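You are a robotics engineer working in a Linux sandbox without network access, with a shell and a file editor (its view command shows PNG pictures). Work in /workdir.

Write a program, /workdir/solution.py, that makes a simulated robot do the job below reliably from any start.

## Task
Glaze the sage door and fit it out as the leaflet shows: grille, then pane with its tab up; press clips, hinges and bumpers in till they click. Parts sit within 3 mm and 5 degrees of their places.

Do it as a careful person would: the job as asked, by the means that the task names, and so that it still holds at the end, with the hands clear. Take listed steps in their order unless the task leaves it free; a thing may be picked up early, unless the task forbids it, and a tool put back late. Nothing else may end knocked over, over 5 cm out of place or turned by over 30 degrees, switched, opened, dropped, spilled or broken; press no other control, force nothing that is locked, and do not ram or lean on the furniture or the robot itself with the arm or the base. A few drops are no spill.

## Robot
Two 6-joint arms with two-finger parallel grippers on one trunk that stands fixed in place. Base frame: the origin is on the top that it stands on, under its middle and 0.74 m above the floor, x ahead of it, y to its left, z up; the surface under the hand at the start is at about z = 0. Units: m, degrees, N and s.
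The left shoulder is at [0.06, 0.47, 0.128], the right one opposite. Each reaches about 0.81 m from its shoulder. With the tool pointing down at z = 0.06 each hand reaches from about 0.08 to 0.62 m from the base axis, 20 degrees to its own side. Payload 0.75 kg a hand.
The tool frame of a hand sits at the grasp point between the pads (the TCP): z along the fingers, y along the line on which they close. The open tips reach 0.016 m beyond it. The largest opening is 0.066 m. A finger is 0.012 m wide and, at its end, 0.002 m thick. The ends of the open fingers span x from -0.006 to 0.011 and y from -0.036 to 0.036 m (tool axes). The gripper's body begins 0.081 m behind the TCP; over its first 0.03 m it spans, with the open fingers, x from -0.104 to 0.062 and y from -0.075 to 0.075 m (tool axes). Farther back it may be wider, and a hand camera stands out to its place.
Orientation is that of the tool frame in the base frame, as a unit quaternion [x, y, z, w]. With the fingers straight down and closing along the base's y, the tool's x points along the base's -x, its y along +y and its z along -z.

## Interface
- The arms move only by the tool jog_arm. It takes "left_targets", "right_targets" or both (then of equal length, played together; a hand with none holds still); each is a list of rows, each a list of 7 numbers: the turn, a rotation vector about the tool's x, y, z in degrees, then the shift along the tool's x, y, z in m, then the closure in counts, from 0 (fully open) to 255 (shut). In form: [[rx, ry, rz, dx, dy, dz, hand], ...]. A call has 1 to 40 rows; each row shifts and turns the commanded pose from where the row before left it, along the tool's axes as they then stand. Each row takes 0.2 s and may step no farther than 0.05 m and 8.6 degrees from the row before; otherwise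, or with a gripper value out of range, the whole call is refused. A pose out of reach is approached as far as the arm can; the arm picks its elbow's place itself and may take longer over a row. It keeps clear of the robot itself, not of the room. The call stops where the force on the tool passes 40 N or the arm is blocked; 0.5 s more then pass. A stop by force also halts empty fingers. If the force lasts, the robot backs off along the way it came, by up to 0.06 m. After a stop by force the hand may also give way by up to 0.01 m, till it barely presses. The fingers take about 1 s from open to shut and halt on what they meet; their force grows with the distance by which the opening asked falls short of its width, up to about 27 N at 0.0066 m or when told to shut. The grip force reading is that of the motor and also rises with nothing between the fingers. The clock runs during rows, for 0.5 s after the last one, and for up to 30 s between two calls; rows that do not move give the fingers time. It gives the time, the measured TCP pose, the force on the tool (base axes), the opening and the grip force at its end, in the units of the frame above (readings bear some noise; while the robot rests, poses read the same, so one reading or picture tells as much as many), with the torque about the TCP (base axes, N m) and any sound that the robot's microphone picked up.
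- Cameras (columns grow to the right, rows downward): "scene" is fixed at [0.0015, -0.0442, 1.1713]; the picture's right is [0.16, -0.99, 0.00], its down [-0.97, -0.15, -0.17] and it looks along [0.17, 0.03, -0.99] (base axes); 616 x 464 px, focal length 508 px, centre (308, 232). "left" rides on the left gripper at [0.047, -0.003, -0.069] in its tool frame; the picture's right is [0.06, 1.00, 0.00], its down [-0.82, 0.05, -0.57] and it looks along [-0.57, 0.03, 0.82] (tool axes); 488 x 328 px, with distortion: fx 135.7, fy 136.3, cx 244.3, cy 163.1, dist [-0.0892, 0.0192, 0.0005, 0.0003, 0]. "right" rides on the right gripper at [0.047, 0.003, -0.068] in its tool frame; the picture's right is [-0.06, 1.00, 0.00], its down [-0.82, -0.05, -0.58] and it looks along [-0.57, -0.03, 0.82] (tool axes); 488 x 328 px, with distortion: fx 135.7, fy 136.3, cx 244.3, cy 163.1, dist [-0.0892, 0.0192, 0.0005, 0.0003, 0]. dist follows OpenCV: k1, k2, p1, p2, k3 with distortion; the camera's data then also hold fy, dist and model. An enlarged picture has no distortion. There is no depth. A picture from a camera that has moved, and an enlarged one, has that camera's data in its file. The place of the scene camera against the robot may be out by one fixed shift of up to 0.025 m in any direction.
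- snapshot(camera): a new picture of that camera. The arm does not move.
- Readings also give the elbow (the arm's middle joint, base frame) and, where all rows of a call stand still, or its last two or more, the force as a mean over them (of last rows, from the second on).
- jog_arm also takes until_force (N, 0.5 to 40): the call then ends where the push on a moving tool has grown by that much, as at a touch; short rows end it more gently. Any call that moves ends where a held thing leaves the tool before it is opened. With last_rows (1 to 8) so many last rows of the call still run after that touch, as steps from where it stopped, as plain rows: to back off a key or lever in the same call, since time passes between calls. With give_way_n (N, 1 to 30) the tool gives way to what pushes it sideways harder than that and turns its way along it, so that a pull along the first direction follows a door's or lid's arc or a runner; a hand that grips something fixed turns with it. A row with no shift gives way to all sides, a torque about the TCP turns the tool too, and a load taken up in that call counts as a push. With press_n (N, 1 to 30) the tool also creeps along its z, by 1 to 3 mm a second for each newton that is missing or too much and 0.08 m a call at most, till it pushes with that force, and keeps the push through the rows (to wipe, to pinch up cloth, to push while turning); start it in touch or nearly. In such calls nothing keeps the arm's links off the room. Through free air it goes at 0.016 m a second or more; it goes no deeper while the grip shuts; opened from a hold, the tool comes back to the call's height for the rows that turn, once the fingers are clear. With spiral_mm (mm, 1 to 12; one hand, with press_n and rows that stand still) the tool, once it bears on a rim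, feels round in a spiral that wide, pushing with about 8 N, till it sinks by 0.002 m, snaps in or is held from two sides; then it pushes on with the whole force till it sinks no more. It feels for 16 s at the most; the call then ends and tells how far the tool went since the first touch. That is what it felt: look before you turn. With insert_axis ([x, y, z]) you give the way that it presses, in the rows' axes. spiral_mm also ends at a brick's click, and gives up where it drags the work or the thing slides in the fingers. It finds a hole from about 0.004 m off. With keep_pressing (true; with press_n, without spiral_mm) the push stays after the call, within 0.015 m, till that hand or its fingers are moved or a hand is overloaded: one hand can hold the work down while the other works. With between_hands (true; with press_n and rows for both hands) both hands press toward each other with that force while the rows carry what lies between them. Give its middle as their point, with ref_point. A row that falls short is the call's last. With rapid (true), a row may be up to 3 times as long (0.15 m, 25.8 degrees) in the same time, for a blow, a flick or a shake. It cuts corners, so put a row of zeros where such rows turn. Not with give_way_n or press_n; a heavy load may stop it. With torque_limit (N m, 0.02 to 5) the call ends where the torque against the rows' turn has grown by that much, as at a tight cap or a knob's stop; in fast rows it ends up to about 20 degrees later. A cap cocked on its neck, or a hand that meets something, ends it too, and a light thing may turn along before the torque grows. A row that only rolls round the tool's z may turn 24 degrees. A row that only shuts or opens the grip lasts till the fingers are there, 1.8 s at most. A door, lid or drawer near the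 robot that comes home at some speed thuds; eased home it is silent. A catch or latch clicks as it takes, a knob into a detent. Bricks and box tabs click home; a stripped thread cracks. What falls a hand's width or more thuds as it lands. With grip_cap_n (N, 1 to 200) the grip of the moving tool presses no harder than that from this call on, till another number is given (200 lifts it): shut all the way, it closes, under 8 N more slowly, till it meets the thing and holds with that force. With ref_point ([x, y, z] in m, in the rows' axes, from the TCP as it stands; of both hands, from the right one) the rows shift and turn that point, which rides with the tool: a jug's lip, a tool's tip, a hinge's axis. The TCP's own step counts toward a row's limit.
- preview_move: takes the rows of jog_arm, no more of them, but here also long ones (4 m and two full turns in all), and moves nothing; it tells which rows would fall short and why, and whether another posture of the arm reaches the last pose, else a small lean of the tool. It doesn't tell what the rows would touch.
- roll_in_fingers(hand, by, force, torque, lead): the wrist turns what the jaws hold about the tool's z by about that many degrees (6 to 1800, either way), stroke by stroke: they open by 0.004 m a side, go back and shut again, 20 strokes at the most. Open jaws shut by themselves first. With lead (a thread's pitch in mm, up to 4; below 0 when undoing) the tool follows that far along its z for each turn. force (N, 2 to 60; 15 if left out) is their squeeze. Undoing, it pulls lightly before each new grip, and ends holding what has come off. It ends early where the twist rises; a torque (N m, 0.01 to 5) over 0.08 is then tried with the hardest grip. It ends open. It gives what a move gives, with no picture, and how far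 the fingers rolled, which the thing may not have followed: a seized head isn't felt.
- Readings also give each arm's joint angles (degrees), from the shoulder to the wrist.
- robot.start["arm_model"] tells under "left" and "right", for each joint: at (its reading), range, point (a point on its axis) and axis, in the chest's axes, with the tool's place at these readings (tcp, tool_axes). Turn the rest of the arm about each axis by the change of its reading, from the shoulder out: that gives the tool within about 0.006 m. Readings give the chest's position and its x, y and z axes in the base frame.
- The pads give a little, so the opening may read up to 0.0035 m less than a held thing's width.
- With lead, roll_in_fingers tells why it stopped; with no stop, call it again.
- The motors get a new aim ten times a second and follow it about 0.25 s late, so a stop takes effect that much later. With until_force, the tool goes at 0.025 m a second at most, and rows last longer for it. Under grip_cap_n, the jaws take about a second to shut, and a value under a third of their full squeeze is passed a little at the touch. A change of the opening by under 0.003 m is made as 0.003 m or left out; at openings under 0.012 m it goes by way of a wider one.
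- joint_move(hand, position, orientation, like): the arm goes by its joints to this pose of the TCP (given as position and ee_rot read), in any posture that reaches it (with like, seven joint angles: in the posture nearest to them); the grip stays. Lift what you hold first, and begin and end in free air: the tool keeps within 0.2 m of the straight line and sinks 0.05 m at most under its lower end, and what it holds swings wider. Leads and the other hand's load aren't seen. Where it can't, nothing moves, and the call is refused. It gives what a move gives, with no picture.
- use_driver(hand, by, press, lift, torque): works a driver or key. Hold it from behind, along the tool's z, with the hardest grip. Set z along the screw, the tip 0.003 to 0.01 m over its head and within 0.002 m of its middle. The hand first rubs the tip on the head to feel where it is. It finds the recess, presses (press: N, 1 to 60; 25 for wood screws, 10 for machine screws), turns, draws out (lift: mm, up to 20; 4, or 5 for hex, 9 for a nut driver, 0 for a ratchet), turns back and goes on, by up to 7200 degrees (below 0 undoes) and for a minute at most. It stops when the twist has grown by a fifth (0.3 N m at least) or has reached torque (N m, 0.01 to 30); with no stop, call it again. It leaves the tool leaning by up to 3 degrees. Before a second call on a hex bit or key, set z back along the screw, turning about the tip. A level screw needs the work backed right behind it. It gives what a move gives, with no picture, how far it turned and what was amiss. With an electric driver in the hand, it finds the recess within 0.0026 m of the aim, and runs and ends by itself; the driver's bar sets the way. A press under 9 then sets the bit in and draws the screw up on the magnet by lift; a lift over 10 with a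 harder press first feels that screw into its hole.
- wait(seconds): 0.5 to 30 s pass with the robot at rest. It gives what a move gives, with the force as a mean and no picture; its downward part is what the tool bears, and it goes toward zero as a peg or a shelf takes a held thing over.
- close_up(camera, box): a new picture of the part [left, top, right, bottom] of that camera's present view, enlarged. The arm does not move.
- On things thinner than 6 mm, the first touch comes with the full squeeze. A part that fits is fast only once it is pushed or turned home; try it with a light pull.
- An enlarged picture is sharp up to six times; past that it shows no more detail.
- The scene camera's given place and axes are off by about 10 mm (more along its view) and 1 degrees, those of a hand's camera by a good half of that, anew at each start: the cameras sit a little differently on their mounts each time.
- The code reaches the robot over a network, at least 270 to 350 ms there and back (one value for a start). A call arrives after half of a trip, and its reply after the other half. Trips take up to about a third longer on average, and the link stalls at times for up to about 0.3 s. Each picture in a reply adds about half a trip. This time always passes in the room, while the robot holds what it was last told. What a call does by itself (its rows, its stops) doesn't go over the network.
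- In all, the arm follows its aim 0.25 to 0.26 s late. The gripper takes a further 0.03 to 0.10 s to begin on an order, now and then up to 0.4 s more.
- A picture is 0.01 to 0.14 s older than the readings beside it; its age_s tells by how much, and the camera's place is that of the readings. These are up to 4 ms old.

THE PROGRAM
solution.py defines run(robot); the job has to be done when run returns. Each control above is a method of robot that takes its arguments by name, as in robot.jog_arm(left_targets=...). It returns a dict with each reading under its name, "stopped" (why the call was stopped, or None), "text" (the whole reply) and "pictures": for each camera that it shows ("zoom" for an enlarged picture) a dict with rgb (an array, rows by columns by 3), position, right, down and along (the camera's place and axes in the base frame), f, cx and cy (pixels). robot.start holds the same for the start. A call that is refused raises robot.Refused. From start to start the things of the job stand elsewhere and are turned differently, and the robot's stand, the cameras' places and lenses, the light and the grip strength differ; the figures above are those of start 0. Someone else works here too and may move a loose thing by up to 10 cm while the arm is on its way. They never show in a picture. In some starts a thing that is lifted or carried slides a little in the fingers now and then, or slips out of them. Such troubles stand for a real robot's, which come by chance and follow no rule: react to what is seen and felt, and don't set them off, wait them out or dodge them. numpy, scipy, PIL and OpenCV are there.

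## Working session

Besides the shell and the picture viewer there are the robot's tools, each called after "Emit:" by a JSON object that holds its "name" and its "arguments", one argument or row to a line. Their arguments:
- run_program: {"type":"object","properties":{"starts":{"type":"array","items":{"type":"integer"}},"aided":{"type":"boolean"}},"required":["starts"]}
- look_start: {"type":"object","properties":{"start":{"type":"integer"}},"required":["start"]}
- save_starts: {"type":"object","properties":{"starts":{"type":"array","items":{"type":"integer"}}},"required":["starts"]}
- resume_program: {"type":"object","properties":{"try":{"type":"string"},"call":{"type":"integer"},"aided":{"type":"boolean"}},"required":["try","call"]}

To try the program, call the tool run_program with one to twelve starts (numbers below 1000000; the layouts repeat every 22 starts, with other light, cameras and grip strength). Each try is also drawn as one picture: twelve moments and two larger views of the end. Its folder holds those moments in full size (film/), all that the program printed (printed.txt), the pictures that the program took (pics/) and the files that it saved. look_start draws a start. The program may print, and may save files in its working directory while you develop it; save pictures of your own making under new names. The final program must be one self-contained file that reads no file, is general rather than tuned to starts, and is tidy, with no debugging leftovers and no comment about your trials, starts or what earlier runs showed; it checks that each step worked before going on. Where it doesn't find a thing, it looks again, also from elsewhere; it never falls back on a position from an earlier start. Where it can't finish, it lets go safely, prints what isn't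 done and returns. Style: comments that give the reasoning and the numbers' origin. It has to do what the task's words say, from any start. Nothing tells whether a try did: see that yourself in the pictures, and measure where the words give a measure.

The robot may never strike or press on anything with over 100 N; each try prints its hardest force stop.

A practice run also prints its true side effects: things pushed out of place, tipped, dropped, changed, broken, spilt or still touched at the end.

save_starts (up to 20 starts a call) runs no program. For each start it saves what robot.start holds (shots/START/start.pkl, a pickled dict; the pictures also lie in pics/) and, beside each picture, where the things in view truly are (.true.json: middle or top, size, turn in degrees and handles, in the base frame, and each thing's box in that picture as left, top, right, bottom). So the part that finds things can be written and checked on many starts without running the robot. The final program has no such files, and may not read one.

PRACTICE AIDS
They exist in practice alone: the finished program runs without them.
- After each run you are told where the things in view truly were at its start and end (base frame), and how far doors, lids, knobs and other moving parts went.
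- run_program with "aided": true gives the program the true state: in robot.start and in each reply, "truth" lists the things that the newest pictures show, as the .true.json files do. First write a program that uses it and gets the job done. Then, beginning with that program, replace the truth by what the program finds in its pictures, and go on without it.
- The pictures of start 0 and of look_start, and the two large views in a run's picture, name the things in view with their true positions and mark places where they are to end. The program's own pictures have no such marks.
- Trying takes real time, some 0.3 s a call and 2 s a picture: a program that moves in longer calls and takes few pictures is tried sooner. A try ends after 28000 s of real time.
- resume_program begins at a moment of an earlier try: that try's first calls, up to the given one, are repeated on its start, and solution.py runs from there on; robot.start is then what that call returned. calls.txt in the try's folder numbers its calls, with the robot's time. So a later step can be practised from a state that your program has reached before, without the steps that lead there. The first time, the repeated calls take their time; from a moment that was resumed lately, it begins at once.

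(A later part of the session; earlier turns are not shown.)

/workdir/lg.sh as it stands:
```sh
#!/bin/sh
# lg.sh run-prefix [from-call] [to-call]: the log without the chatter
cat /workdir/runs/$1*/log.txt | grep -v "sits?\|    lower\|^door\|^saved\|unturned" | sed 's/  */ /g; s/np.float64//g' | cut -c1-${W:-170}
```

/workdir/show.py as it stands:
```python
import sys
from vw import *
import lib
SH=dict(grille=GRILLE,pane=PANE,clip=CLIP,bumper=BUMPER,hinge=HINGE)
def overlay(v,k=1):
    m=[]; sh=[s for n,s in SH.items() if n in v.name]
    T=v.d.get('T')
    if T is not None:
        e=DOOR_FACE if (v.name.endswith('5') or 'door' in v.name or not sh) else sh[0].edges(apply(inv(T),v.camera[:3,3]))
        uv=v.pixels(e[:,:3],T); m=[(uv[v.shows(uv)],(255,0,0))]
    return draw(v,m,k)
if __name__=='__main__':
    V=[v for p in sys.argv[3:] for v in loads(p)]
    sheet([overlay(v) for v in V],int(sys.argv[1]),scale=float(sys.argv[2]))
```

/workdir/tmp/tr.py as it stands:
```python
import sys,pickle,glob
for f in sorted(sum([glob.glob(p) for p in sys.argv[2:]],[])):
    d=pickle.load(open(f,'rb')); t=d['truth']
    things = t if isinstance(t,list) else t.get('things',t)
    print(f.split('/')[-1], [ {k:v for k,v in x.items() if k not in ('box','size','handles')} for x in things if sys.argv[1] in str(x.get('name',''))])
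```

```bash
cd /workdir; for s in 67 69 71 72 74 75; do echo "== $s"; ./lg.sh 032_start$s | grep -B7 -A3 "TROUBLE" | cut -c1-150; done | head -230
```

```text
== 67
SEAT clip [79.5 0. ]
LEG clip right 164 costs 0.562 0.589 [ 241.1 -250.7 17.3 0. 0. 0. ] tilts [30, 30] w 0.024 to [ 420.6 98. 50. -135. 0. 0. ] True
 approach 167 0.887 0.889 [-0.14 -0.5 -0.18 0.11 0.89 0. ]
 approach 169 0.834 0.836 [ 0.13 0.24 -0.18 -0.52 -0.27 0. ]
 round it 172 [-0.23 -0.46 -0.4 0.04 -0.05 0.02] [-0.8 0.5 0.4]
 gripped 173 21.800 [-0.31 -0.36 -0.46 0.07 -0.05 -0.09]
 in hand 175 0.623 0.674 [ 0.91 0.01 -0.36 0.05 -9.73 0.01] w 21.800
TROUBLE 176 the right arm met something on its way
 examine clip 181 0.061 0.325 [ 237.1 -244.6 127.7 -49.7 41.7 -65.7]
scan 183 [ 0.25 -0.24 0.12] [('clip', (0.84), 244, -248, 14)]
 examine clip 185 0.925 0.889 [ 243.8 -247.4 17.5 -0. 1.9 -141.3]
 examine clip 187 0.749 0.734 [ 243.6 -247.1 17.1 -6.5 2.2 -121.8]
 examined clip [((0.92), (0.76)), ((0.75), (0.92))] [ 243.8 -247.3 17.3 1. 2.2 -130.8]
LEG clip right 187 costs 0.562 0.589 [ 373.2 -220.7 17.3 0. 0. 0. ] tilts [30, 30] w 0.024 to [ 420.6 98. 50. -135. 0. 0. ] True
 approach 189 -0.258 0.175 [ 0.42 -0.32 -2.09 -0.2 0.31 -0.55]
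TROUBLE 189 the clip isn't where it was
 examine clip 193 -0.202 0.189 [ 357.4 -232.9 22.1 3.9 2.7 -88.1]
scan 195 [ 0.37 -0.22 0.02] [('clip', (0.71), 351, -272, 14)]
 examine clip 197 0.810 0.775 [ 350.4 -274.2 16.6 69.3 41.7 72.3]
--
LEG bumper right 429 costs 0.640 4.658 [ 388.5 -382.5 14.2 -103.6 92. 76.4] tilts [32, 60] w 0.013 to [237.1 244.8 50. 105. 0. 0. ] True
 approach 431 0.651 0.775 [0.64 0.29 0.1 0.34 0.11 1.42]
 approach 433 0.642 0.793 [-1.75 0.01 0.5 -0.35 -0.54 0.7 ]
 round it 436 [ 0.06 0.11 -0.04 -0.15 0.03 -0.02] [-1.3 -0.3 -0.3]
 gripped 437 11.400 [-0.09 0.04 -0.03 -0.06 -0.07 -0.09]
 in hand 439 0.680 0.804 [-0.26 -0.05 -0.25 -0.1 -1.64 -0. ] w 11.400
 in hand 441 0.363 0.382 [ -1.03 -0.19 -1.24 -0.24 -14.76 -0.03] w 11.200
TROUBLE 441 the bumper isn't in the fingers as it was
TROUBLE 441 the right arm can't reach along that line
LEG bumper right 441 costs 0.640 4.658 [ 388.5 -382.5 14.2 -103.6 92. 76.4] tilts [32, 60] w 0.013 to [237.1 244.8 50. 105. 0. 0. ] True
 approach 443 -0.155 0.188 [-0.13 -0.69 -0.7 -0.02 1.27 0.03]
TROUBLE 443 the bumper isn't where it was
 examine bumper 447 -0.037 0.376 [ 399.5 -389.5 17.8 -16.8 89.8 -104.2]
scan 449 [ 0.39 -0.38 0.01] []
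scan 451 [ 0.46 -0.42 0.01] []
--
 before press left 569 0.000 0.834 [-0. -1.18 -1.16 -1.15 0.93 -0.01]
 push 24 572 [ 0.74 -2.16 12.32] [237.37 246.29 58.71] snap
SEAT bumper [-103. -148.]
LEG bumper left 574 costs 1.861 0.202 [235.2 393.9 5.2 89.1 92. 89.1] tilts [18, 18] w 0.013 to [306.6 22.3 55.6 -89.6 92. -89.6] False
 approach 576 0.733 0.819 [ 0.5 -0.38 -0.43 0.05 0.45 0.12]
 approach 578 0.627 0.738 [-0.54 0.14 -0.18 0.19 0.1 0.4 ]
 round it 581 [-0.95 0.62 -8.25 -0.61 -0.19 -0.66] [-1.1 0.4 8.7]
TROUBLE 581 something keeps the fingers from the bumper
 examine bumper 585 0.782 0.871 [234.9 393.5 6. -98.7 94. 89. ]
 examine bumper 587 0.818 0.810 [ 235.4 394.2 4.4 -104.6 91.9 89. ]
 examined bumper [((0.78), (0.82)), ((0.82), (0.78))] [235. 393.6 5.4 -87.6 92.9 89.1]
== 69
 examined hinge [(0.7, 0.69), (0.65, 0.7)] [279.3 20.7 65.3 0.6 20.5 -2.6]
LEG hinge left 356 costs 0.077 0.063 [279.3 20.7 65.3 0.6 20.5 -2.6] tilts [11, 10] w 0.016 to [432.8 197.7 50. 0.4 0. 0. ] True
 approach 359 0.737 0.737 [ 0. -0.3 0.07 0.01 0.02 -0.01]
 approach 361 0.766 0.766 [-0.06 -0.07 -0.14 -0. -0.01 -0.01]
 round it 364 [ 0.41 0.12 1.28 -0.13 -0.24 0.1 ] [ 1.1 -2.6 -0.3]
 gripped 365 17.100 [ 0.6 0.42 0.81 -0.13 -0.13 0.1 ]
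 in hand 367 0.686 0.686 [ 0.04 -0.2 0.6 -0.55 -0.05 0.34] w 17.100
TROUBLE 368 the left arm met something on its way
 examine hinge 373 0.336 0.336 [371.1 35. 148.8 87.7 35. 162.9]
 examine hinge 375 0.203 0.203 [361.2 68.7 150.1 -72.3 18.4 -27. ]
 examined hinge [(0.34, 0.2), (0.2, 0.13)] [370.1 35.2 146.4 88.1 32.2 160.8]
--
 down 490 [ 0.75 -0.03 1.11 0.36 -0.5 0.05] [-2.6 1.1 6.3]
 in 490 [ 0.75 -0.03 1.11 0.36 -0.5 0.05]
 before press left 494 0.000 0.794 [-0.21 0.55 -0.34 -0.71 0.17 0.06]
 push 24 497 [ 1.22 -2. 14.34] [229.07 244.45 58.73] snap
SEAT bumper [-103. -148.]
LEG bumper right 499 costs 0.106 0.106 [ 144. -215.6 5.2 5.5 92. -174.5] tilts [13, 13] w 0.013 to [ 370.8 20.5 55.6 -134.6 92. 45.4] False
 approach 502 -0.252 0.096 [-5.86 -3.54 -0.4 -4.98 -3.99 0.51]
TROUBLE 502 the bumper isn't where it was
 examine bumper 506 -0.231 0.293 [ 133.3 -220.1 6.6 177.8 178.5 27.4]
scan 508 [ 0.14 -0.22 0.01] [('bumper', (0.57), 104, -189, 10)]
 examine bumper 510 0.681 0.795 [ 103.8 -189.2 5. -85.6 91.4 163.7]
== 71
 peck 246 [-0.75 0.79 0.54] [0.56 0.25 0.22] [4. 4.7 9. ] 
 peck 249 [0.13 0.06 0.5 ] [0.41 0.05 0.14] [ 2.7 1.4 12.1] 
 peck 252 [0.95 0.33 0.32] [ 0.17 -0.31 0.23] [-5.4 -6.6 4. ] 
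 peck 254 [0.92 0.25 0.2 ] [ 0.55 0.04 -0.14] [4. 3.9 7.9] 
 peck 256 [-0.22 -0.63 0.42] [ 0.6 0.15 -0.05] [5.2 4.4 8.5] 
 peck 258 [0.19 0.15 0.36] [ 0.65 -0.17 0.18] [5.3 5.3 9.4] 
 peck 260 [-0.36 -0.82 0.68] [ 0.4 -0.06 0.13] [-1.5 -0.6 5.4] 
TROUBLE 261 the right arm can't reach along that line
 examine clip 268 0.780 0.738 [ 133.7 -272. 7.1 45. 41.5 30. ]
 examine clip 270 0.746 0.759 [ 134. -272.1 7.4 38. 41.9 30.7]
 examined clip [((0.78), (0.75)), ((0.75), (0.76))] [ 133.9 -272.1 7.5 44.1 42.3 31.5]
--
 before press right 409 10.000 0.668 [-0.6 0.12 2.45 -2.19 -1.87 0.84]
 push 24 413 [ 1.46 2.27 12.38] [432.97 -6.84 75.79] 
 push 30 414 [ 5. 7.23 24.36] [431.19 -8.82 74.36] snap
SEAT bumper [-103. 148.]
LEG bumper right 416 costs 0.002 0.002 [ 313.2 -351.8 14.2 167.7 92. 167.7] tilts [2, 2] w 0.013 to [298.3 17.3 55.6 44.8 92. 44.8] False
 approach 418 0.824 0.769 [-0.39 -0.16 -0.68 -0.06 -0.07 0.02]
 approach 420 -0.230 0.053 [ 2.38 1.33 -1.27 0.01 -2.71 1.21]
TROUBLE 420 the bumper isn't where it was
 examine bumper 424 -0.059 0.329 [ 301.2 -363.8 10.7 -66.2 87.7 -83.7]
scan 426 [ 0.31 -0.35 0.01] [('bumper', (0.75), 373, -326, 13)]
 examine bumper 428 0.774 0.747 [ 372.8 -325.6 15.3 -1.5 92.1 158. ]
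--
 peck 526 [ 3.05 -0.12 0.52] [-0.29 -0.44 -0.18] [-1.8 -4. 1.2] 
 peck 530 [1.68 1.05 6.48] [-0.55 -1.01 0.08] [-0.4 -2.9 0.6] 
 peck 534 [2.94 1. 7.13] [-0.77 -1.09 -0.24] [0.7 1.2 0.6] 
 peck 539 [2.67 1.39 1.79] [-0.92 -0.83 -0.05] [0.6 2. 0.2] 
 peck 542 [ 0.64 -0.55 3.4 ] [-0.38 -0.37 0.14] [-1.1 -2.8 -0.1] 
 peck 548 [ 1.3 0.48 -0.6 ] [-0.49 -0.78 -0.28] [-2.4 -4.1 1.8] 
 peck 554 [ 1.17 1.82 -0.21] [-0.68 -1.17 -0.08] [0.2 0.9 2.3] 
TROUBLE 555 the bumper doesn't go into its place
 examine bumper 562 0.804 0.821 [ 372.6 -326.3 14.4 -3.6 91.6 158.2]
 examine bumper 564 0.814 0.855 [ 372. -325.1 13.8 -39.8 92. 158.2]
 examined bumper [((0.8), (0.8)), ((0.81), (0.82))] [ 372.3 -325.9 14.7 -66.8 91.8 158.2]
== 72
LEG bumper right 501 costs 0.845 2.250 [304. -82.6 53.8 90.1 92. -89.9] tilts [32, 60] w 0.013 to [ 235.6 -155.2 50. 120. 0. 0. ] True
 approach 503 0.707 0.850 [ 0.73 0.03 -0.11 -0.17 -0.25 0.77]
 approach 505 0.701 0.840 [-1.15 0.23 0.14 -0.05 -0.31 -0. ]
 round it 509 [ 0.76 -1.13 -0.25 0.14 0.45 -0.33] [-0.4 0.8 1.4]
 gripped 510 11.400 [ 0.04 -0.22 -0.6 -0.06 0.35 0.03]
 in hand 512 0.725 0.877 [-0.42 0.2 0.47 0.2 1.21 -0.01] w 11.400
 in hand 514 0.332 0.340 [ -0.09 -0.11 -1.16 0.1 -18.69 0.02] w 11.300
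TROUBLE 514 the bumper isn't in the fingers as it was
 examine bumper 521 0.702 0.841 [308.7 -78.4 53.5 68.5 91.7 -90.9]
 examine bumper 523 0.839 0.812 [307.7 -77.7 52.7 93. 91.9 -90.9]
 examined bumper [((0.7), (0.84)), ((0.84), (0.72))] [308.3 -78.1 53.3 72. 91.8 -90.9]
== 74
LEG bumper right 420 costs 0.202 0.202 [ 232.6 -356.3 13.1 -111. 92. -111. ] tilts [18, 18] w 0.013 to [ 297.9 -177.2 55.6 0.5 92. 0.5] False
 approach 422 0.671 0.833 [ 0.36 -0.35 0.36 0.05 -0.25 -0.46]
 approach 424 0.633 0.747 [ 1.14 0.06 -0.21 0.04 -1.32 0.24]
 round it 427 [-1.56 0.46 -1.13 -0.06 -0.32 0.21] [ 0.1 -0.8 -1.5]
 round it 429 [-1. 1.47 -0.52 0.03 -0.41 0.06] [-0.5 -0.2 -1.8]
 gripped 430 11.800 [-0.88 1.66 -0.69 -0.03 -0.32 0.05]
 in hand 432 0.252 0.230 [ -0.14 -0.23 0.91 -0.08 -19.46 -0.01] w 11.800
TROUBLE 432 the bumper isn't in the fingers as it was
 examine bumper 439 0.697 0.894 [ 231.9 -359.1 13.8 74.8 93.5 -104.1]
 examine bumper 441 0.767 0.842 [ 231.2 -358. 12.5 99.6 91.9 -104.1]
 examined bumper [((0.7), (0.77)), ((0.77), (0.69))] [ 231.6 -358.8 13.8 76.8 92.7 -104.4]
LEG bumper right 441 costs 0.325 0.202 [ 231.6 -358.8 13.7 -104.4 92. -104.4] tilts [18, 18] w 0.013 to [ 297.9 -177.2 55.6 0.5 92. 0.5] False
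 approach 443 0.669 0.831 [ 0.22 -0.62 0.42 0.07 0.08 1.81]
 approach 445 0.666 0.810 [ 0.7 0.07 -0.2 0.1 -0.16 1.01]
 round it 449 [-2.46 -1.03 0.69 0.19 -0.25 -0. ] [1.3 0.2 7.5]
 round it 451 [-0.7 0.45 0.13 -0.01 0.03 -0.11] [-0.3 0.1 0.2]
 gripped 452 11.500 [-0.7 0.45 0.13 0.08 -0.07 -0.19]
 in hand 454 0.135 0.229 [ -0.51 -0.25 -1.69 -0.07 -10.66 -0. ] w 11.500
TROUBLE 454 the bumper isn't in the fingers as it was
 examine bumper 461 0.716 0.929 [ 232.4 -363.7 13.8 67.8 92.8 -106.2]
 examine bumper 463 0.751 0.829 [ 231.6 -362.5 12.5 97.9 92.1 -106.3]
 examined bumper [((0.72), (0.71)), ((0.75), (0.71))] [ 232.1 -363.3 13.7 108.9 92.5 -106.3]
== 75
SEAT grille [0. 0.]
LEG grille left 111 costs 0.000 0.000 [317.3 396.5 30.7 -17.5 0.3 -67.1] tilts [0, 0] w 0.014 to [333.5 44.7 45. 90.2 0. 0. ] True
 approach 114 0.981 0.981 [ 0.07 0.42 -0.31 -0.14 -0.02 -0.03]
 approach 116 0.983 0.983 [-0.19 0.25 -0.38 -0.1 -0.07 -0.01]
 round it 119 [-0.24 0.18 -0.38 0.09 -0.1 -0.03] [-2.1 -0.1 0.7]
 gripped 120 12.900 [-0.44 0.24 -0.48 0.09 -0.1 -0.03]
 in hand 122 0.922 0.922 [-0. -0.38 -0.31 0.08 -0.15 -0.03] w 12.900
TROUBLE 123 the left arm met something on its way
 examine grille 128 0.324 0.324 [326.9 78.9 51.7 64.3 6.2 139.7]
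scan 130 [0.35 0.09 0.09] [('grille', (0.82), 367, 125, 58), ('grille', (0.6), 367, 125, 58)]
 examine grille 132 0.860 0.860 [ 367.2 125.8 58.5 68.4 0.2 -133. ]
--
SEAT pane [0. 0.]
LEG pane left 157 costs 0.000 0.000 [371.4 566. 25.9 162.5 0.3 -68.8] tilts [0, 0] w 0.002 to [333.5 44.7 49. 90.2 0. 0. ] True
 approach 159 0.927 0.927 [ 0.13 -0.29 0.5 0.22 0.56 -0.02]
 approach 161 0.867 0.867 [-0.04 0.01 -0.29 0.09 -0.24 0.07]
 round it 164 [-0.09 0.61 -0. -0.1 0.12 0.18] [ 1.3 1. -0.2]
 gripped 165 0.900 [-0.38 0.06 0.2 0.14 0.07 -0.39]
 in hand 167 0.866 0.866 [ 0.13 0.09 -0.44 0.23 -0.02 0.23] w 0.900
TROUBLE 168 the left arm met something on its way
 examine pane 176 0.485 0.485 [ 380. 566.7 26.1 161.3 3.1 -127.6]
 examine pane 178 0.368 0.368 [377.2 559.9 24. 161.2 6.2 -34.1]
 examined pane [(0.49, 0.26), (0.37, 0.37)] [ 379.9 566.7 26.7 161.2 3. -120.5]
--
 peck 548 [ 0.84 -0.69 0.53] [-0.21 0.55 0.53] [-1.9 2.4 6.6] 
 peck 550 [ 1.31 -0.7 0.67] [-0.21 0.33 0.66] [-1.9 2.1 6.2] 
 peck 552 [0.99 0.12 0.64] [-0.13 0.21 0.31] [-0.4 3. 7.5] 
 peck 554 [-0.01 0.75 0.22] [-0.11 0.05 -0.1 ] [-0.9 3.9 8.2] 
 peck 556 [0.27 0.52 0.34] [0.02 0.17 0.12] [-0.3 4. 7.8] 
 peck 558 [-0.57 0.36 0.19] [-0.03 0.35 0.18] [0.2 4.2 7.4] 
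 peck 560 [-0.21 0.27 0.33] [-0.01 0.45 0.17] [0.3 4.8 7.1] 
TROUBLE 561 the bumper doesn't go into its place
 examine bumper 569 0.845 0.880 [ 300.9 -35.4 54.2 -121. 91.7 88.9]
 examine bumper 571 0.763 0.831 [300.2 -34.9 54.1 -94.2 91.8 88.8]
 examined bumper [((0.84), (0.75)), ((0.76), (0.86))] [ 300.6 -35.3 54.6 -112.6 91.6 88.9]
```

```bash
cd /workdir; python3 show.py 4 1 'runs/032_start67/v43[19]*' 'runs/032_start67/v441*' 'runs/032_start72/v51[24]*' 'runs/032_start74/v42[4]*' 'runs/032_start74/v43[2]*' 'runs/032_start74/v454*'; python3 tmp/tr.py bumper 'runs/032_start67/v43[19]*' 'runs/032_start67/v441*' 'runs/032_start72/v51[24]*' 'runs/032_start74/v42[4]*' 'runs/032_start74/v43[2]*' 'runs/032_start74/v454*' | sed "s/'name': 'stem bumper', //g; s/, 'foot_top_z[^}]*//g"; ./lg.sh 032_start74 | awk '/TROUBLE 454/{f=1} f' | sed -n 5,14p
```

```text
v431_bumper_ap.pkl [{'centre': [0.378, -0.383, 0.015], 'yaw': -3.0, 'tilt': 92}]
v439_bumper_ih.pkl [{'centre': [0.379, -0.382, 0.044], 'yaw': -3.0, 'tilt': 92}]
v441_bumper_ih.pkl [{'centre': [0.23, 0.263, 0.066], 'yaw': -66.0, 'tilt': 1}]
v512_bumper_ih.pkl [{'centre': [0.231, 0.143, 0.051], 'yaw': -50.0, 'tilt': 0}, {'centre': [0.299, -0.082, 0.084], 'yaw': -1.0, 'tilt': 92}]
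v514_bumper_ih.pkl [{'centre': [0.231, 0.143, 0.051], 'yaw': -50.0, 'tilt': 0}, {'centre': [0.222, -0.135, 0.077], 'yaw': -108.0, 'tilt': 0}]
v424_bumper_ap.pkl [{'centre': [0.232, -0.361, 0.015], 'yaw': 170.0, 'tilt': 92}, {'centre': [0.232, 0.042, 0.051], 'yaw': -58.0, 'tilt': 0}]
v432_bumper_ih.pkl [{'centre': [0.23, -0.363, 0.046], 'yaw': 176.0, 'tilt': 92}, {'centre': [0.232, 0.042, 0.051], 'yaw': -58.0, 'tilt': 0}]
v454_bumper_ih.pkl [{'centre': [0.231, -0.366, 0.045], 'yaw': 165.0, 'tilt': 90}, {'centre': [0.232, 0.042, 0.051], 'yaw': -58.0, 'tilt': 0}]
LEG bumper right 463 costs 0.387 0.202 [ 232.1 -363.3 13.6 -106.3 92. -106.3] tilts [18, 18] w 0.013 to [ 297.9 -177.2 55.6 0.5 92. 0.5] False
 approach 465 0.648 0.798 [ 0.24 -0.35 0.27 -0.01 0.4 0.21]
 approach 467 0.661 0.795 [ 0.18 -0.25 -0.17 -0.15 1.7 -0.25]
 round it 470 [-1.66 -0.54 0.2 0.21 0.04 -0.13] [-0.8 -0.1 -1.1]
 gripped 471 11.500 [-1.54 -0.57 0.14 0.21 0.04 -0.13]
 in hand 473 0.574 0.610 [ 0.31 -0.82 1.44 -0.18 -7.87 -0.01] w 11.500
 in hand 475 0.590 0.627 [-0.18 -0.1 -0.08 -0.13 10.3 0.01] w 11.500
 put 477 [-0.62 -0.08 0.71 -0.2 0.19 -0.16]
 examine bumper 481 0.748 0.833 [ 300.9 -176.9 52.8 150.7 91.2 -0.6]
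 examine bumper 483 0.782 0.812 [ 299.3 -176. 52.5 -175.5 91.5 -0.8]
```

View /workdir/tmp/a.png

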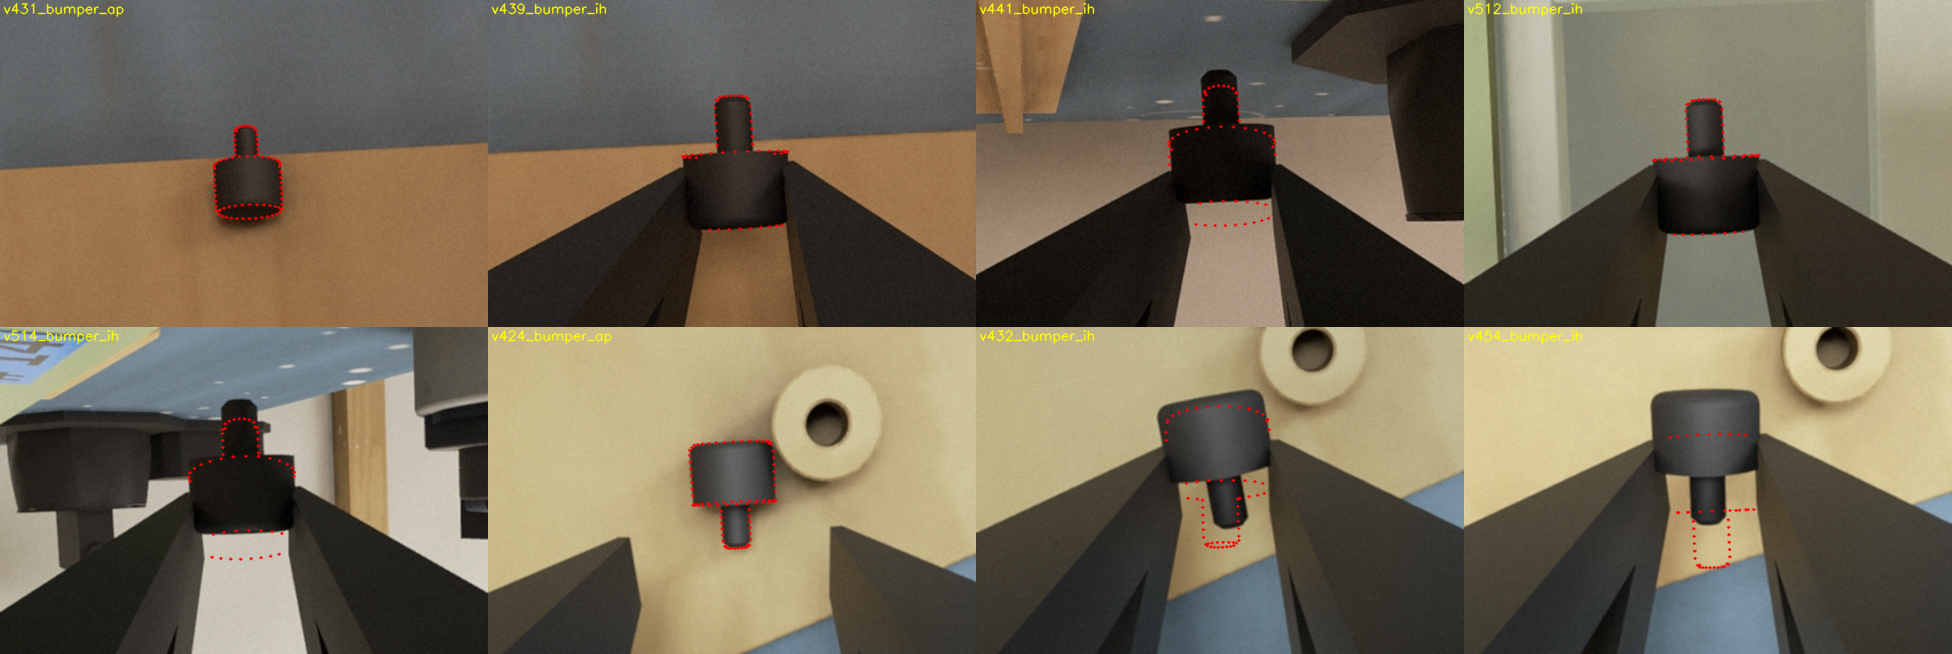

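```bash
cd /workdir; ./lg.sh 032_start71 | awk '/^LEG clip right 2[0-3]/{f=1} /TROUBLE 261/{f=0} f' | cut -c1-130 | head -50; echo ....; ./lg.sh 032_start71 | awk '/^LEG bumper right 43/{f=1} /TROUBLE 555/{f=0} f' | cut -c1-130 | head -24; echo ....;  ./lg.sh 032_start71 | awk '/TROUBLE 555/{f=1} f' | grep "LEG\|peck\|TROU\|in [0-9]" | cut -c1-150 | head -30
```

```text
LEG clip right 228 costs 0.214 0.141 [ 131.6 -272.7 8. 30. 0. 0. ] tilts [15, 15] w 0.024 to [333.8 -30.6 50. 0. 0. 0. ] True
 approach 231 0.877 0.806 [ 0.11 0.23 -0.03 2.56 -2.42 -0. ]
 approach 233 0.828 0.717 [ 0. 0.01 0.1 0.17 1.21 -0. ]
 round it 236 [ 0.82 -1.63 0.65 0.29 -0.04 0.06] [-0.6 -0.9 -1.8]
 gripped 237 22.400 [ 0.72 -1.59 0.51 0.3 -0.04 -0.05]
 in hand 239 0.627 0.679 [ 0.81 -0.12 0.67 0.02 -10.05 0. ] w 22.400
 in hand 241 0.565 0.690 [ 1.54 -0.13 0.59 0.04 -18.76 0.01] w 22.400
 door 243 0.951 135 [ 0.11 -0.38 -0.15]
 hole 1.000 12 [ 0.09 -0.28 -0.15]
 lined up 245 [-0.57 0.81 9.03 -0.11 0.67 -0.04]
 peck 246 [-0.75 0.79 0.54] [0.56 0.25 0.22] [4. 4.7 9. ] 
 peck 249 [0.13 0.06 0.5 ] [0.41 0.05 0.14] [ 2.7 1.4 12.1] 
 peck 252 [0.95 0.33 0.32] [ 0.17 -0.31 0.23] [-5.4 -6.6 4. ] 
 peck 254 [0.92 0.25 0.2 ] [ 0.55 0.04 -0.14] [4. 3.9 7.9] 
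 peck 256 [-0.22 -0.63 0.42] [ 0.6 0.15 -0.05] [5.2 4.4 8.5] 
 peck 258 [0.19 0.15 0.36] [ 0.65 -0.17 0.18] [5.3 5.3 9.4] 
 peck 260 [-0.36 -0.82 0.68] [ 0.4 -0.06 0.13] [-1.5 -0.6 5.4] 
....
LEG bumper right 430 costs 0.640 4.902 [ 372.9 -325.3 14.7 -22. 92. 158. ] tilts [32, 60] w 0.013 to [231.6 242.2 50. 105. 0. 0. ]
 approach 432 0.806 0.812 [ 0.95 -0.2 -0.59 -0.14 -0.17 -0.11]
 approach 434 0.692 0.800 [-0.81 -0.14 0.42 0.49 -0.25 0.33]
 round it 437 [ 0.47 -0.21 0.03 0.04 -0.23 -0.3 ] [-1. -0.3 -1.4]
 gripped 438 11.300 [ 0.73 -0.29 -0.04 0.03 -0.23 -0.3 ]
 in hand 440 0.723 0.882 [-0.26 -0.18 -0.07 -0.26 0.19 -0.01] w 11.300
 in hand 442 0.702 0.765 [-0.69 0.16 0.42 -0.26 0.99 0. ] w 11.200
 door 444 0.895 94 [-0.32 0.36 -0.19]
 hole 0.750 9 [-0.28 0.33 -0.19]
 lined up 446 [ 0.41 1.67 14.71 0.2 0.04 0.3 ]
 peck 449 [-0.59 1.58 1.44] [-0.25 -0.48 0.25] [-1.5 -3.4 -0.4] 
 peck 453 [0.45 2.3 2. ] [-0.53 -0.5 -0.1 ] [ 0.8 0.4 -0.3] 
 peck 456 [-0.61 1.28 0.98] [-0.05 -0.28 -0.03] [-0.2 -0.3 -0.2] 
 peck 459 [-0.57 0.23 -0.11] [-0.31 -0.41 0.21] [ 2.6 4.7 -1. ] 
 peck 463 [-0.6 1.59 2.48] [-0.31 -0.84 0.23] [ 1.1 2.8 -0.2] 
 peck 466 [0.6 1.73 5.21] [-0.3 -0.64 -0.06] [-2.1 -2.7 0.4] 
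 peck 469 [0.4 1.41 7.06] [-0.58 -0.8 0.08] [-0.9 -1.5 1.2] 
 in hand 472 0.756 0.800 [-1.15 0.02 0.38 -0.32 1.22 -0. ] w 11.200
 door 474 0.952 80 [-0.41 -0.42 0.16]
 hole 1.000 12 [-0.45 -0.44 0.16]
 lined up 476 [-0.98 -2.29 13.43 0.19 0.07 -0.34]
 peck 479 [-0.11 1.61 -5.79] [-0.51 -0.2 0.29] [-2.2 -2.3 0.7] 
 down 481 [ 3.16 -1.32 1.75 -0.67 -0.26 0.39] [-2.6 -6.4 0.6]
 in hand 484 0.705 0.760 [-1.35 0.31 -1.36 -0.15 1.06 -0. ] w 11.200
....
TROUBLE 555 the bumper doesn't go into its place
LEG bumper right 564 costs 0.640 4.902 [ 372.3 -325.9 14.7 -21.8 92. 158.2] tilts [32, 60] w 0.013 to [231.6 242.2 50. 105. 0. 0. ] True
 peck 583 [1.36 2.39 3.47] [-0.7 -1.01 -0. ] [0.9 0. 0.6] 
 peck 586 [0.42 1.41 0.75] [-0.37 -0.22 -0.14] [-1.5 -2.3 -0.3] 
 peck 589 [ 1.14 0.73 -0.36] [-0.28 -0.28 -0.46] [-0.7 -1.8 0.9] 
 peck 593 [1.19 1.24 2.86] [-0.52 -0.62 -0.21] [-2.8 -4. 0. ] 
 peck 599 [0.73 1.53 0.26] [-0.8 -0.71 0.1 ] [-0.6 0.3 0.6] 
 peck 602 [0.06 0.64 6.66] [-0.75 -0.79 0.14] [1.8 2.9 0.8] 
 peck 607 [1.09 1.21 0.87] [-0.81 -0.52 0.19] [-3.2 -5.8 1.6] 
 peck 617 [0.79 1.51 1.28] [-0.65 -0.7 -0.1 ] [0.1 0.1 0.1] 
 peck 620 [0.54 2.11 6.98] [-0.78 -0.73 0.12] [2.2 2.2 0.3] 
 peck 623 [1.24 1.53 6.05] [-0.5 -0.47 -0.11] [-2.5 -4.8 0.1] 
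 peck 628 [1.37 1.32 0.61] [-0.49 -0.72 -0.38] [-2.4 -6. 0.9] 
 peck 633 [0.89 0.83 0.22] [-0.5 -0.53 -0.31] [-2.7 -6.3 0.7] 
 peck 636 [-0.28 0.33 1.21] [-0.16 -0.34 -0.01] [-1.9 -3.6 0.1] 
 peck 639 [0.98 0.99 6.75] [-0.42 -0.41 -0.06] [-2.6 -6.6 0.1] 
 peck 649 [1.92 0.79 0.36] [-0.23 -1.04 -0.22] [-0.3 0.2 4.2] 
 peck 652 [0.92 0.4 0.03] [-0.12 -0.57 -0.09] [-3.1 -7.6 1.6] 
 peck 655 [0.67 0.26 0.06] [-0.02 -0.3 -0.04] [-1. -4.2 4.2] 
 peck 658 [-0.54 -1.04 -3.99] [ 0.15 0.01 -0.07] [-2.3 -2.5 0.1] 
 in 660 [-0.17 0.38 3.96 -0.18 -0.34 0.05]
LEG bumper right 670 costs 1.845 0.490 [ 102.5 -122.2 5.1 18.3 92. -161.7] tilts [28, 28] w 0.013 to [ 368.3 17.1 55.6 -135.2 92. 44.8] False
LEG bumper left 692 costs 1.219 1.891 [ 367.4 16.3 53.9 -134.8 92. 45.2] tilts [37, 55] w 0.013 to [ 230.8 -53.8 50. -135. 0. 0. ] True
 peck 712 [ 0.7 -0.97 -0.13] [ 0.5 -0.5 0.17] [-1.2 2.3 3.4] 
 peck 715 [-0.18 -0.77 -3.95] [0.23 0.05 0.05] [ 1.2 -1. 0.1] 
 in 717 [ 1.02 0.55 1.37 0.54 -0.12 0.16]
```

```bash
cd /workdir; ./lg.sh 032_start75 | awk '/SEAT bumper/{f=1} /TROUBLE 561/{f=0} f' | grep -v "exam\|approach" | cut -c1-130 | tail -62 | awk '!/peck/ || NR%2==0'
```

```text
LEG bumper left 452 costs 1.129 1.562 [298.2 -34.9 54.4 90.2 92. 90.2] tilts [42, 50] w 0.013 to [229.8 192.2 50. 30. 0. 0. ] True
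 round it 460 [-0.27 0.65 -0.03 0.03 -0.17 -0.02] [ 0.6 -1.1 1.7]
 gripped 461 11.400 [-0.04 1.47 -0.44 -0.08 0.11 -0.07]
 in hand 463 0.878 0.875 [ 0.67 0.4 0.82 0.04 0.04 -0. ] w 11.400
 in hand 465 0.905 0.923 [-0.38 0.07 -1.58 0.04 -6.29 0. ] w 11.400
 door 467 0.942 195 [ 0.8 1.05 -1.25]
 hole 0.000 0 [ 0.8 1.05 -1.25]
 lined up 469 [ 0.14 -0.3 11.27 -0.2 -0.01 -0.08]
 peck 474 [-0.01 -0.51 -1.75] [-0.31 0.3 0.13] [-1.6 2.2 6.6] 
 peck 479 [ 0.27 0.52 -2.34] [-0.15 0.31 0.21] [-1.3 4.3 6.1] 
 peck 485 [-0.2 -1.5 -1.53] [-0.61 0.38 0.03] [-1.4 1.7 7.2] 
 in hand 490 0.833 0.880 [ 0.04 0.08 -0.3 0.05 -0.42 -0. ] w 11.400
 door 492 0.936 190 [ 0.78 0.91 -1.25]
 hole 0.000 0 [ 0.78 0.91 -1.25]
 lined up 494 [ 0.38 -0.62 11.09 -0.22 -0.16 0.23]
 peck 496 [ 0.53 -1.58 -1.58] [-0.53 0.36 0.2 ] [-2.3 2.2 6.6] 
 peck 502 [ 1.03 -1.07 -1.4 ] [-0.39 0.28 -0.02] [-0.1 1.9 7.4] 
 peck 508 [ 0.87 -0.61 -1.42] [-0.47 0.19 0.14] [0.6 1.5 8.3] 
 peck 514 [ 0.52 -1.15 -1.88] [-0.43 0.34 0.15] [-1.4 1.9 6.9] 
 in hand 517 0.877 0.885 [-0.33 0.19 -1.34 -0. -7.61 0. ] w 11.400
 door 519 0.940 189 [ 0.7 0.83 -1.24]
 hole 0.000 0 [ 0.7 0.83 -1.24]
 lined up 521 [ 1.05 -0.56 11.07 -0.03 -0.18 0.14]
 peck 526 [ 1.09 -1.26 -1.49] [-0.4 0.35 0.26] [0.3 1.7 7. ] 
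 peck 532 [ 0.36 -0.73 -1.36] [-0.42 0.47 0.14] [-0.2 2.2 8.7] 
 peck 538 [ 0.42 0.52 -2.04] [-0.04 0.52 0.36] [-2.3 4.1 7.6] 
 in hand 543 0.948 1.000 [-0.08 0. -1.08 0. -6.7 0. ] w 11.400
 door 545 0.946 194 [ 1. 0.62 -1.2 ]
 hole 0.000 0 [ 1. 0.62 -1.2 ]
 lined up 547 [ 0.21 -0.15 10.67 0.02 -0.1 0.2 ]
 peck 548 [ 0.84 -0.69 0.53] [-0.21 0.55 0.53] [-1.9 2.4 6.6] 
 peck 552 [0.99 0.12 0.64] [-0.13 0.21 0.31] [-0.4 3. 7.5] 
 peck 556 [0.27 0.52 0.34] [0.02 0.17 0.12] [-0.3 4. 7.8] 
 peck 560 [-0.21 0.27 0.33] [-0.01 0.45 0.17] [0.3 4.8 7.1] 
SEAT bumper [-103. -148.]
LEG bumper right 602 costs 2.288 2.641 [ 59.8 -172.9 5.5 126.5 92. -53.5] tilts [27, 65] w 0.013 to [ 231.1 -103.8 50. 105. 0. 0. 
 round it 610 [-0.04 0.14 0.39 -0.13 -0.2 -0.24] [ 0.8 1.7 -0.4]
 gripped 611 11.400 [ 0.39 -0.02 0.37 -0.16 0.06 -0.09]
 in hand 613 0.761 0.951 [-0.64 -0.07 0.55 -0.04 -0.09 -0. ] w 11.400
 in hand 615 0.543 0.744 [-0.12 -0.16 0.11 0.02 -0.07 -0. ] w 11.400
 door 617 0.956 261 [ 0.82 0.3 -0.21]
 hole 0.750 9 [ 0.8 0.35 -0.21]
 lined up 619 [-0.14 0.51 10.05 0.17 0.02 -0.19]
 peck 620 [ 0.58 0.4 -2.96] [-0.03 -0.13 -0.2 ] [ 0.4 -1. -0.3] 
 down 622 [ 0.67 -0.83 1.38 0.02 -0.54 -0.03] [-2.7 -3.9 4.8]
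 in 622 [ 0.67 -0.83 1.38 0.02 -0.54 -0.03]
 before press right 626 0.000 0.849 [ 0.14 0.52 -0.75 -0.86 -0.02 0. ]
 push 24 630 [ 0.48 0.58 17.7 ] [ 232.78 -102.22 58.89] snap
```

```bash
cd /workdir; python3 show.py 4 1 'runs/032_start75/v46[357]*' 'runs/032_start75/v517*' 'runs/032_start75/v543*' 'runs/032_start71/v23[39]*' 'runs/032_start71/v241*' ; (python3 tmp/tr.py bumper 'runs/032_start75/v46[357]*' 'runs/032_start75/v490*' 'runs/032_start75/v517*' 'runs/032_start75/v543*'; python3 tmp/tr.py clip 'runs/032_start71/v23[39]*' 'runs/032_start71/v241*') | sed "s/'name': '[a-z ]*', //g; s/, 'foot_top_z[^}]*//g"; grep -A1 "in hand \(46[35]\|490\|517\|543\)" runs/032_start75/log.txt;  grep -A1 "in hand \(239\|241\)" runs/032_start71/log.txt; python3 tmp/tr.py door 'runs/032_start75/v467*'
```

```text
v463_bumper_ih.pkl [{'centre': [0.062, -0.172, 0.006], 'yaw': -53.0, 'tilt': 92}, {'centre': [0.3, -0.033, 0.079], 'yaw': 27.0, 'tilt': 91}]
v465_bumper_ih.pkl [{'centre': [0.062, -0.172, 0.006], 'yaw': -53.0, 'tilt': 92}, {'centre': [0.249, 0.2, 0.082], 'yaw': 32.0, 'tilt': 1}]
v467_door.pkl [{'centre': [0.062, -0.172, 0.006], 'yaw': -53.0, 'tilt': 92}, {'centre': [0.249, 0.2, 0.082], 'yaw': 32.0, 'tilt': 1}]
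v490_bumper_ih.pkl [{'centre': [0.062, -0.172, 0.006], 'yaw': -53.0, 'tilt': 92}, {'centre': [0.248, 0.202, 0.081], 'yaw': 32.0, 'tilt': 1}]
v517_bumper_ih.pkl [{'centre': [0.062, -0.172, 0.006], 'yaw': -53.0, 'tilt': 92}, {'centre': [0.248, 0.201, 0.081], 'yaw': 32.0, 'tilt': 1}]
v543_bumper_ih.pkl [{'centre': [0.062, -0.172, 0.006], 'yaw': -53.0, 'tilt': 92}, {'centre': [0.249, 0.201, 0.08], 'yaw': 33.0, 'tilt': 1}]
v233_clip_ap.pkl [{'centre': [0.335, 0.22, 0.05], 'yaw': 34.0, 'tilt': 0}, {'centre': [0.133, -0.272, 0.009], 'yaw': 83.0, 'tilt': 0}, {'centre': [0.127, -0.317, 0.009], 'yaw': 31.0, 'tilt': 0}, {'centre': [0.414, 0.095, 0.05], 'yaw': -70.0, 'tilt': 0}]
v239_clip_ih.pkl [{'centre': [0.335, 0.22, 0.05], 'yaw': 34.0, 'tilt': 0}, {'centre': [0.135, -0.272, 0.04], 'yaw': 83.0, 'tilt': 4}, {'centre': [0.127, -0.317, 0.009], 'yaw': 31.0, 'tilt': 0}, {'centre': [0.414, 0.095, 0.05], 'yaw': -70.0, 'tilt': 0}]
v241_clip_ih.pkl [{'centre': [0.335, 0.22, 0.05], 'yaw': 34.0, 'tilt': 0}, {'centre': [0.362, -0.027, 0.077], 'yaw': 52.0, 'tilt': 4}, {'centre': [0.127, -0.317, 0.009], 'yaw': 31.0, 'tilt': 0}, {'centre': [0.414, 0.095, 0.05], 'yaw': -70.0, 'tilt': 0}]
  in hand 463 0.878 0.875 [ 0.67  0.4   0.82  0.04  0.04 -0.  ] w 11.400
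    unturned 0.880 0.875 [0.65 0.4  0.78 0.   0.   0.  ]
  in hand 465 0.905 0.923 [-0.38  0.07 -1.58  0.04 -6.29  0.  ] w 11.400
    unturned 0.763 0.760 [-0.2  -0.06 -0.29  0.   -0.   -0.  ]
--
  in hand 490 0.833 0.880 [ 0.04  0.08 -0.3   0.05 -0.42 -0.  ] w 11.400
    unturned 0.829 0.880 [ 0.03  0.08 -0.26  0.   -0.   -0.  ]
--
  in hand 517 0.877 0.885 [-0.33  0.19 -1.34 -0.   -7.61  0.  ] w 11.400
    unturned 0.805 0.833 [-0.14  0.05  0.16  0.   -0.   -0.  ]
--
  in hand 543 0.948 1.000 [-0.08  0.   -1.08  0.   -6.7   0.  ] w 11.400
    unturned 0.812 0.846 [ 0.1  -0.11  0.26  0.    0.    0.  ]
  in hand 239 0.627 0.679 [  0.81  -0.12   0.67   0.02 -10.05   0.  ] w 22.400
    unturned 0.544 0.512 [-0.17 -0.26  0.58  0.   -0.    0.  ]
  in hand 241 0.565 0.690 [  1.54  -0.13   0.59   0.04 -18.76   0.01] w 22.400
    unturned 0.465 0.488 [-0.29 -0.25 -0.04  0.   -0.   -0.  ]
v467_door.pkl [{'name': 'sage door', 'centre': [0.335, 0.046, 0.04], 'yaw': -90.0, 'tilt': 0, 'foot_top_z': [0.03, 0.05]}]
```

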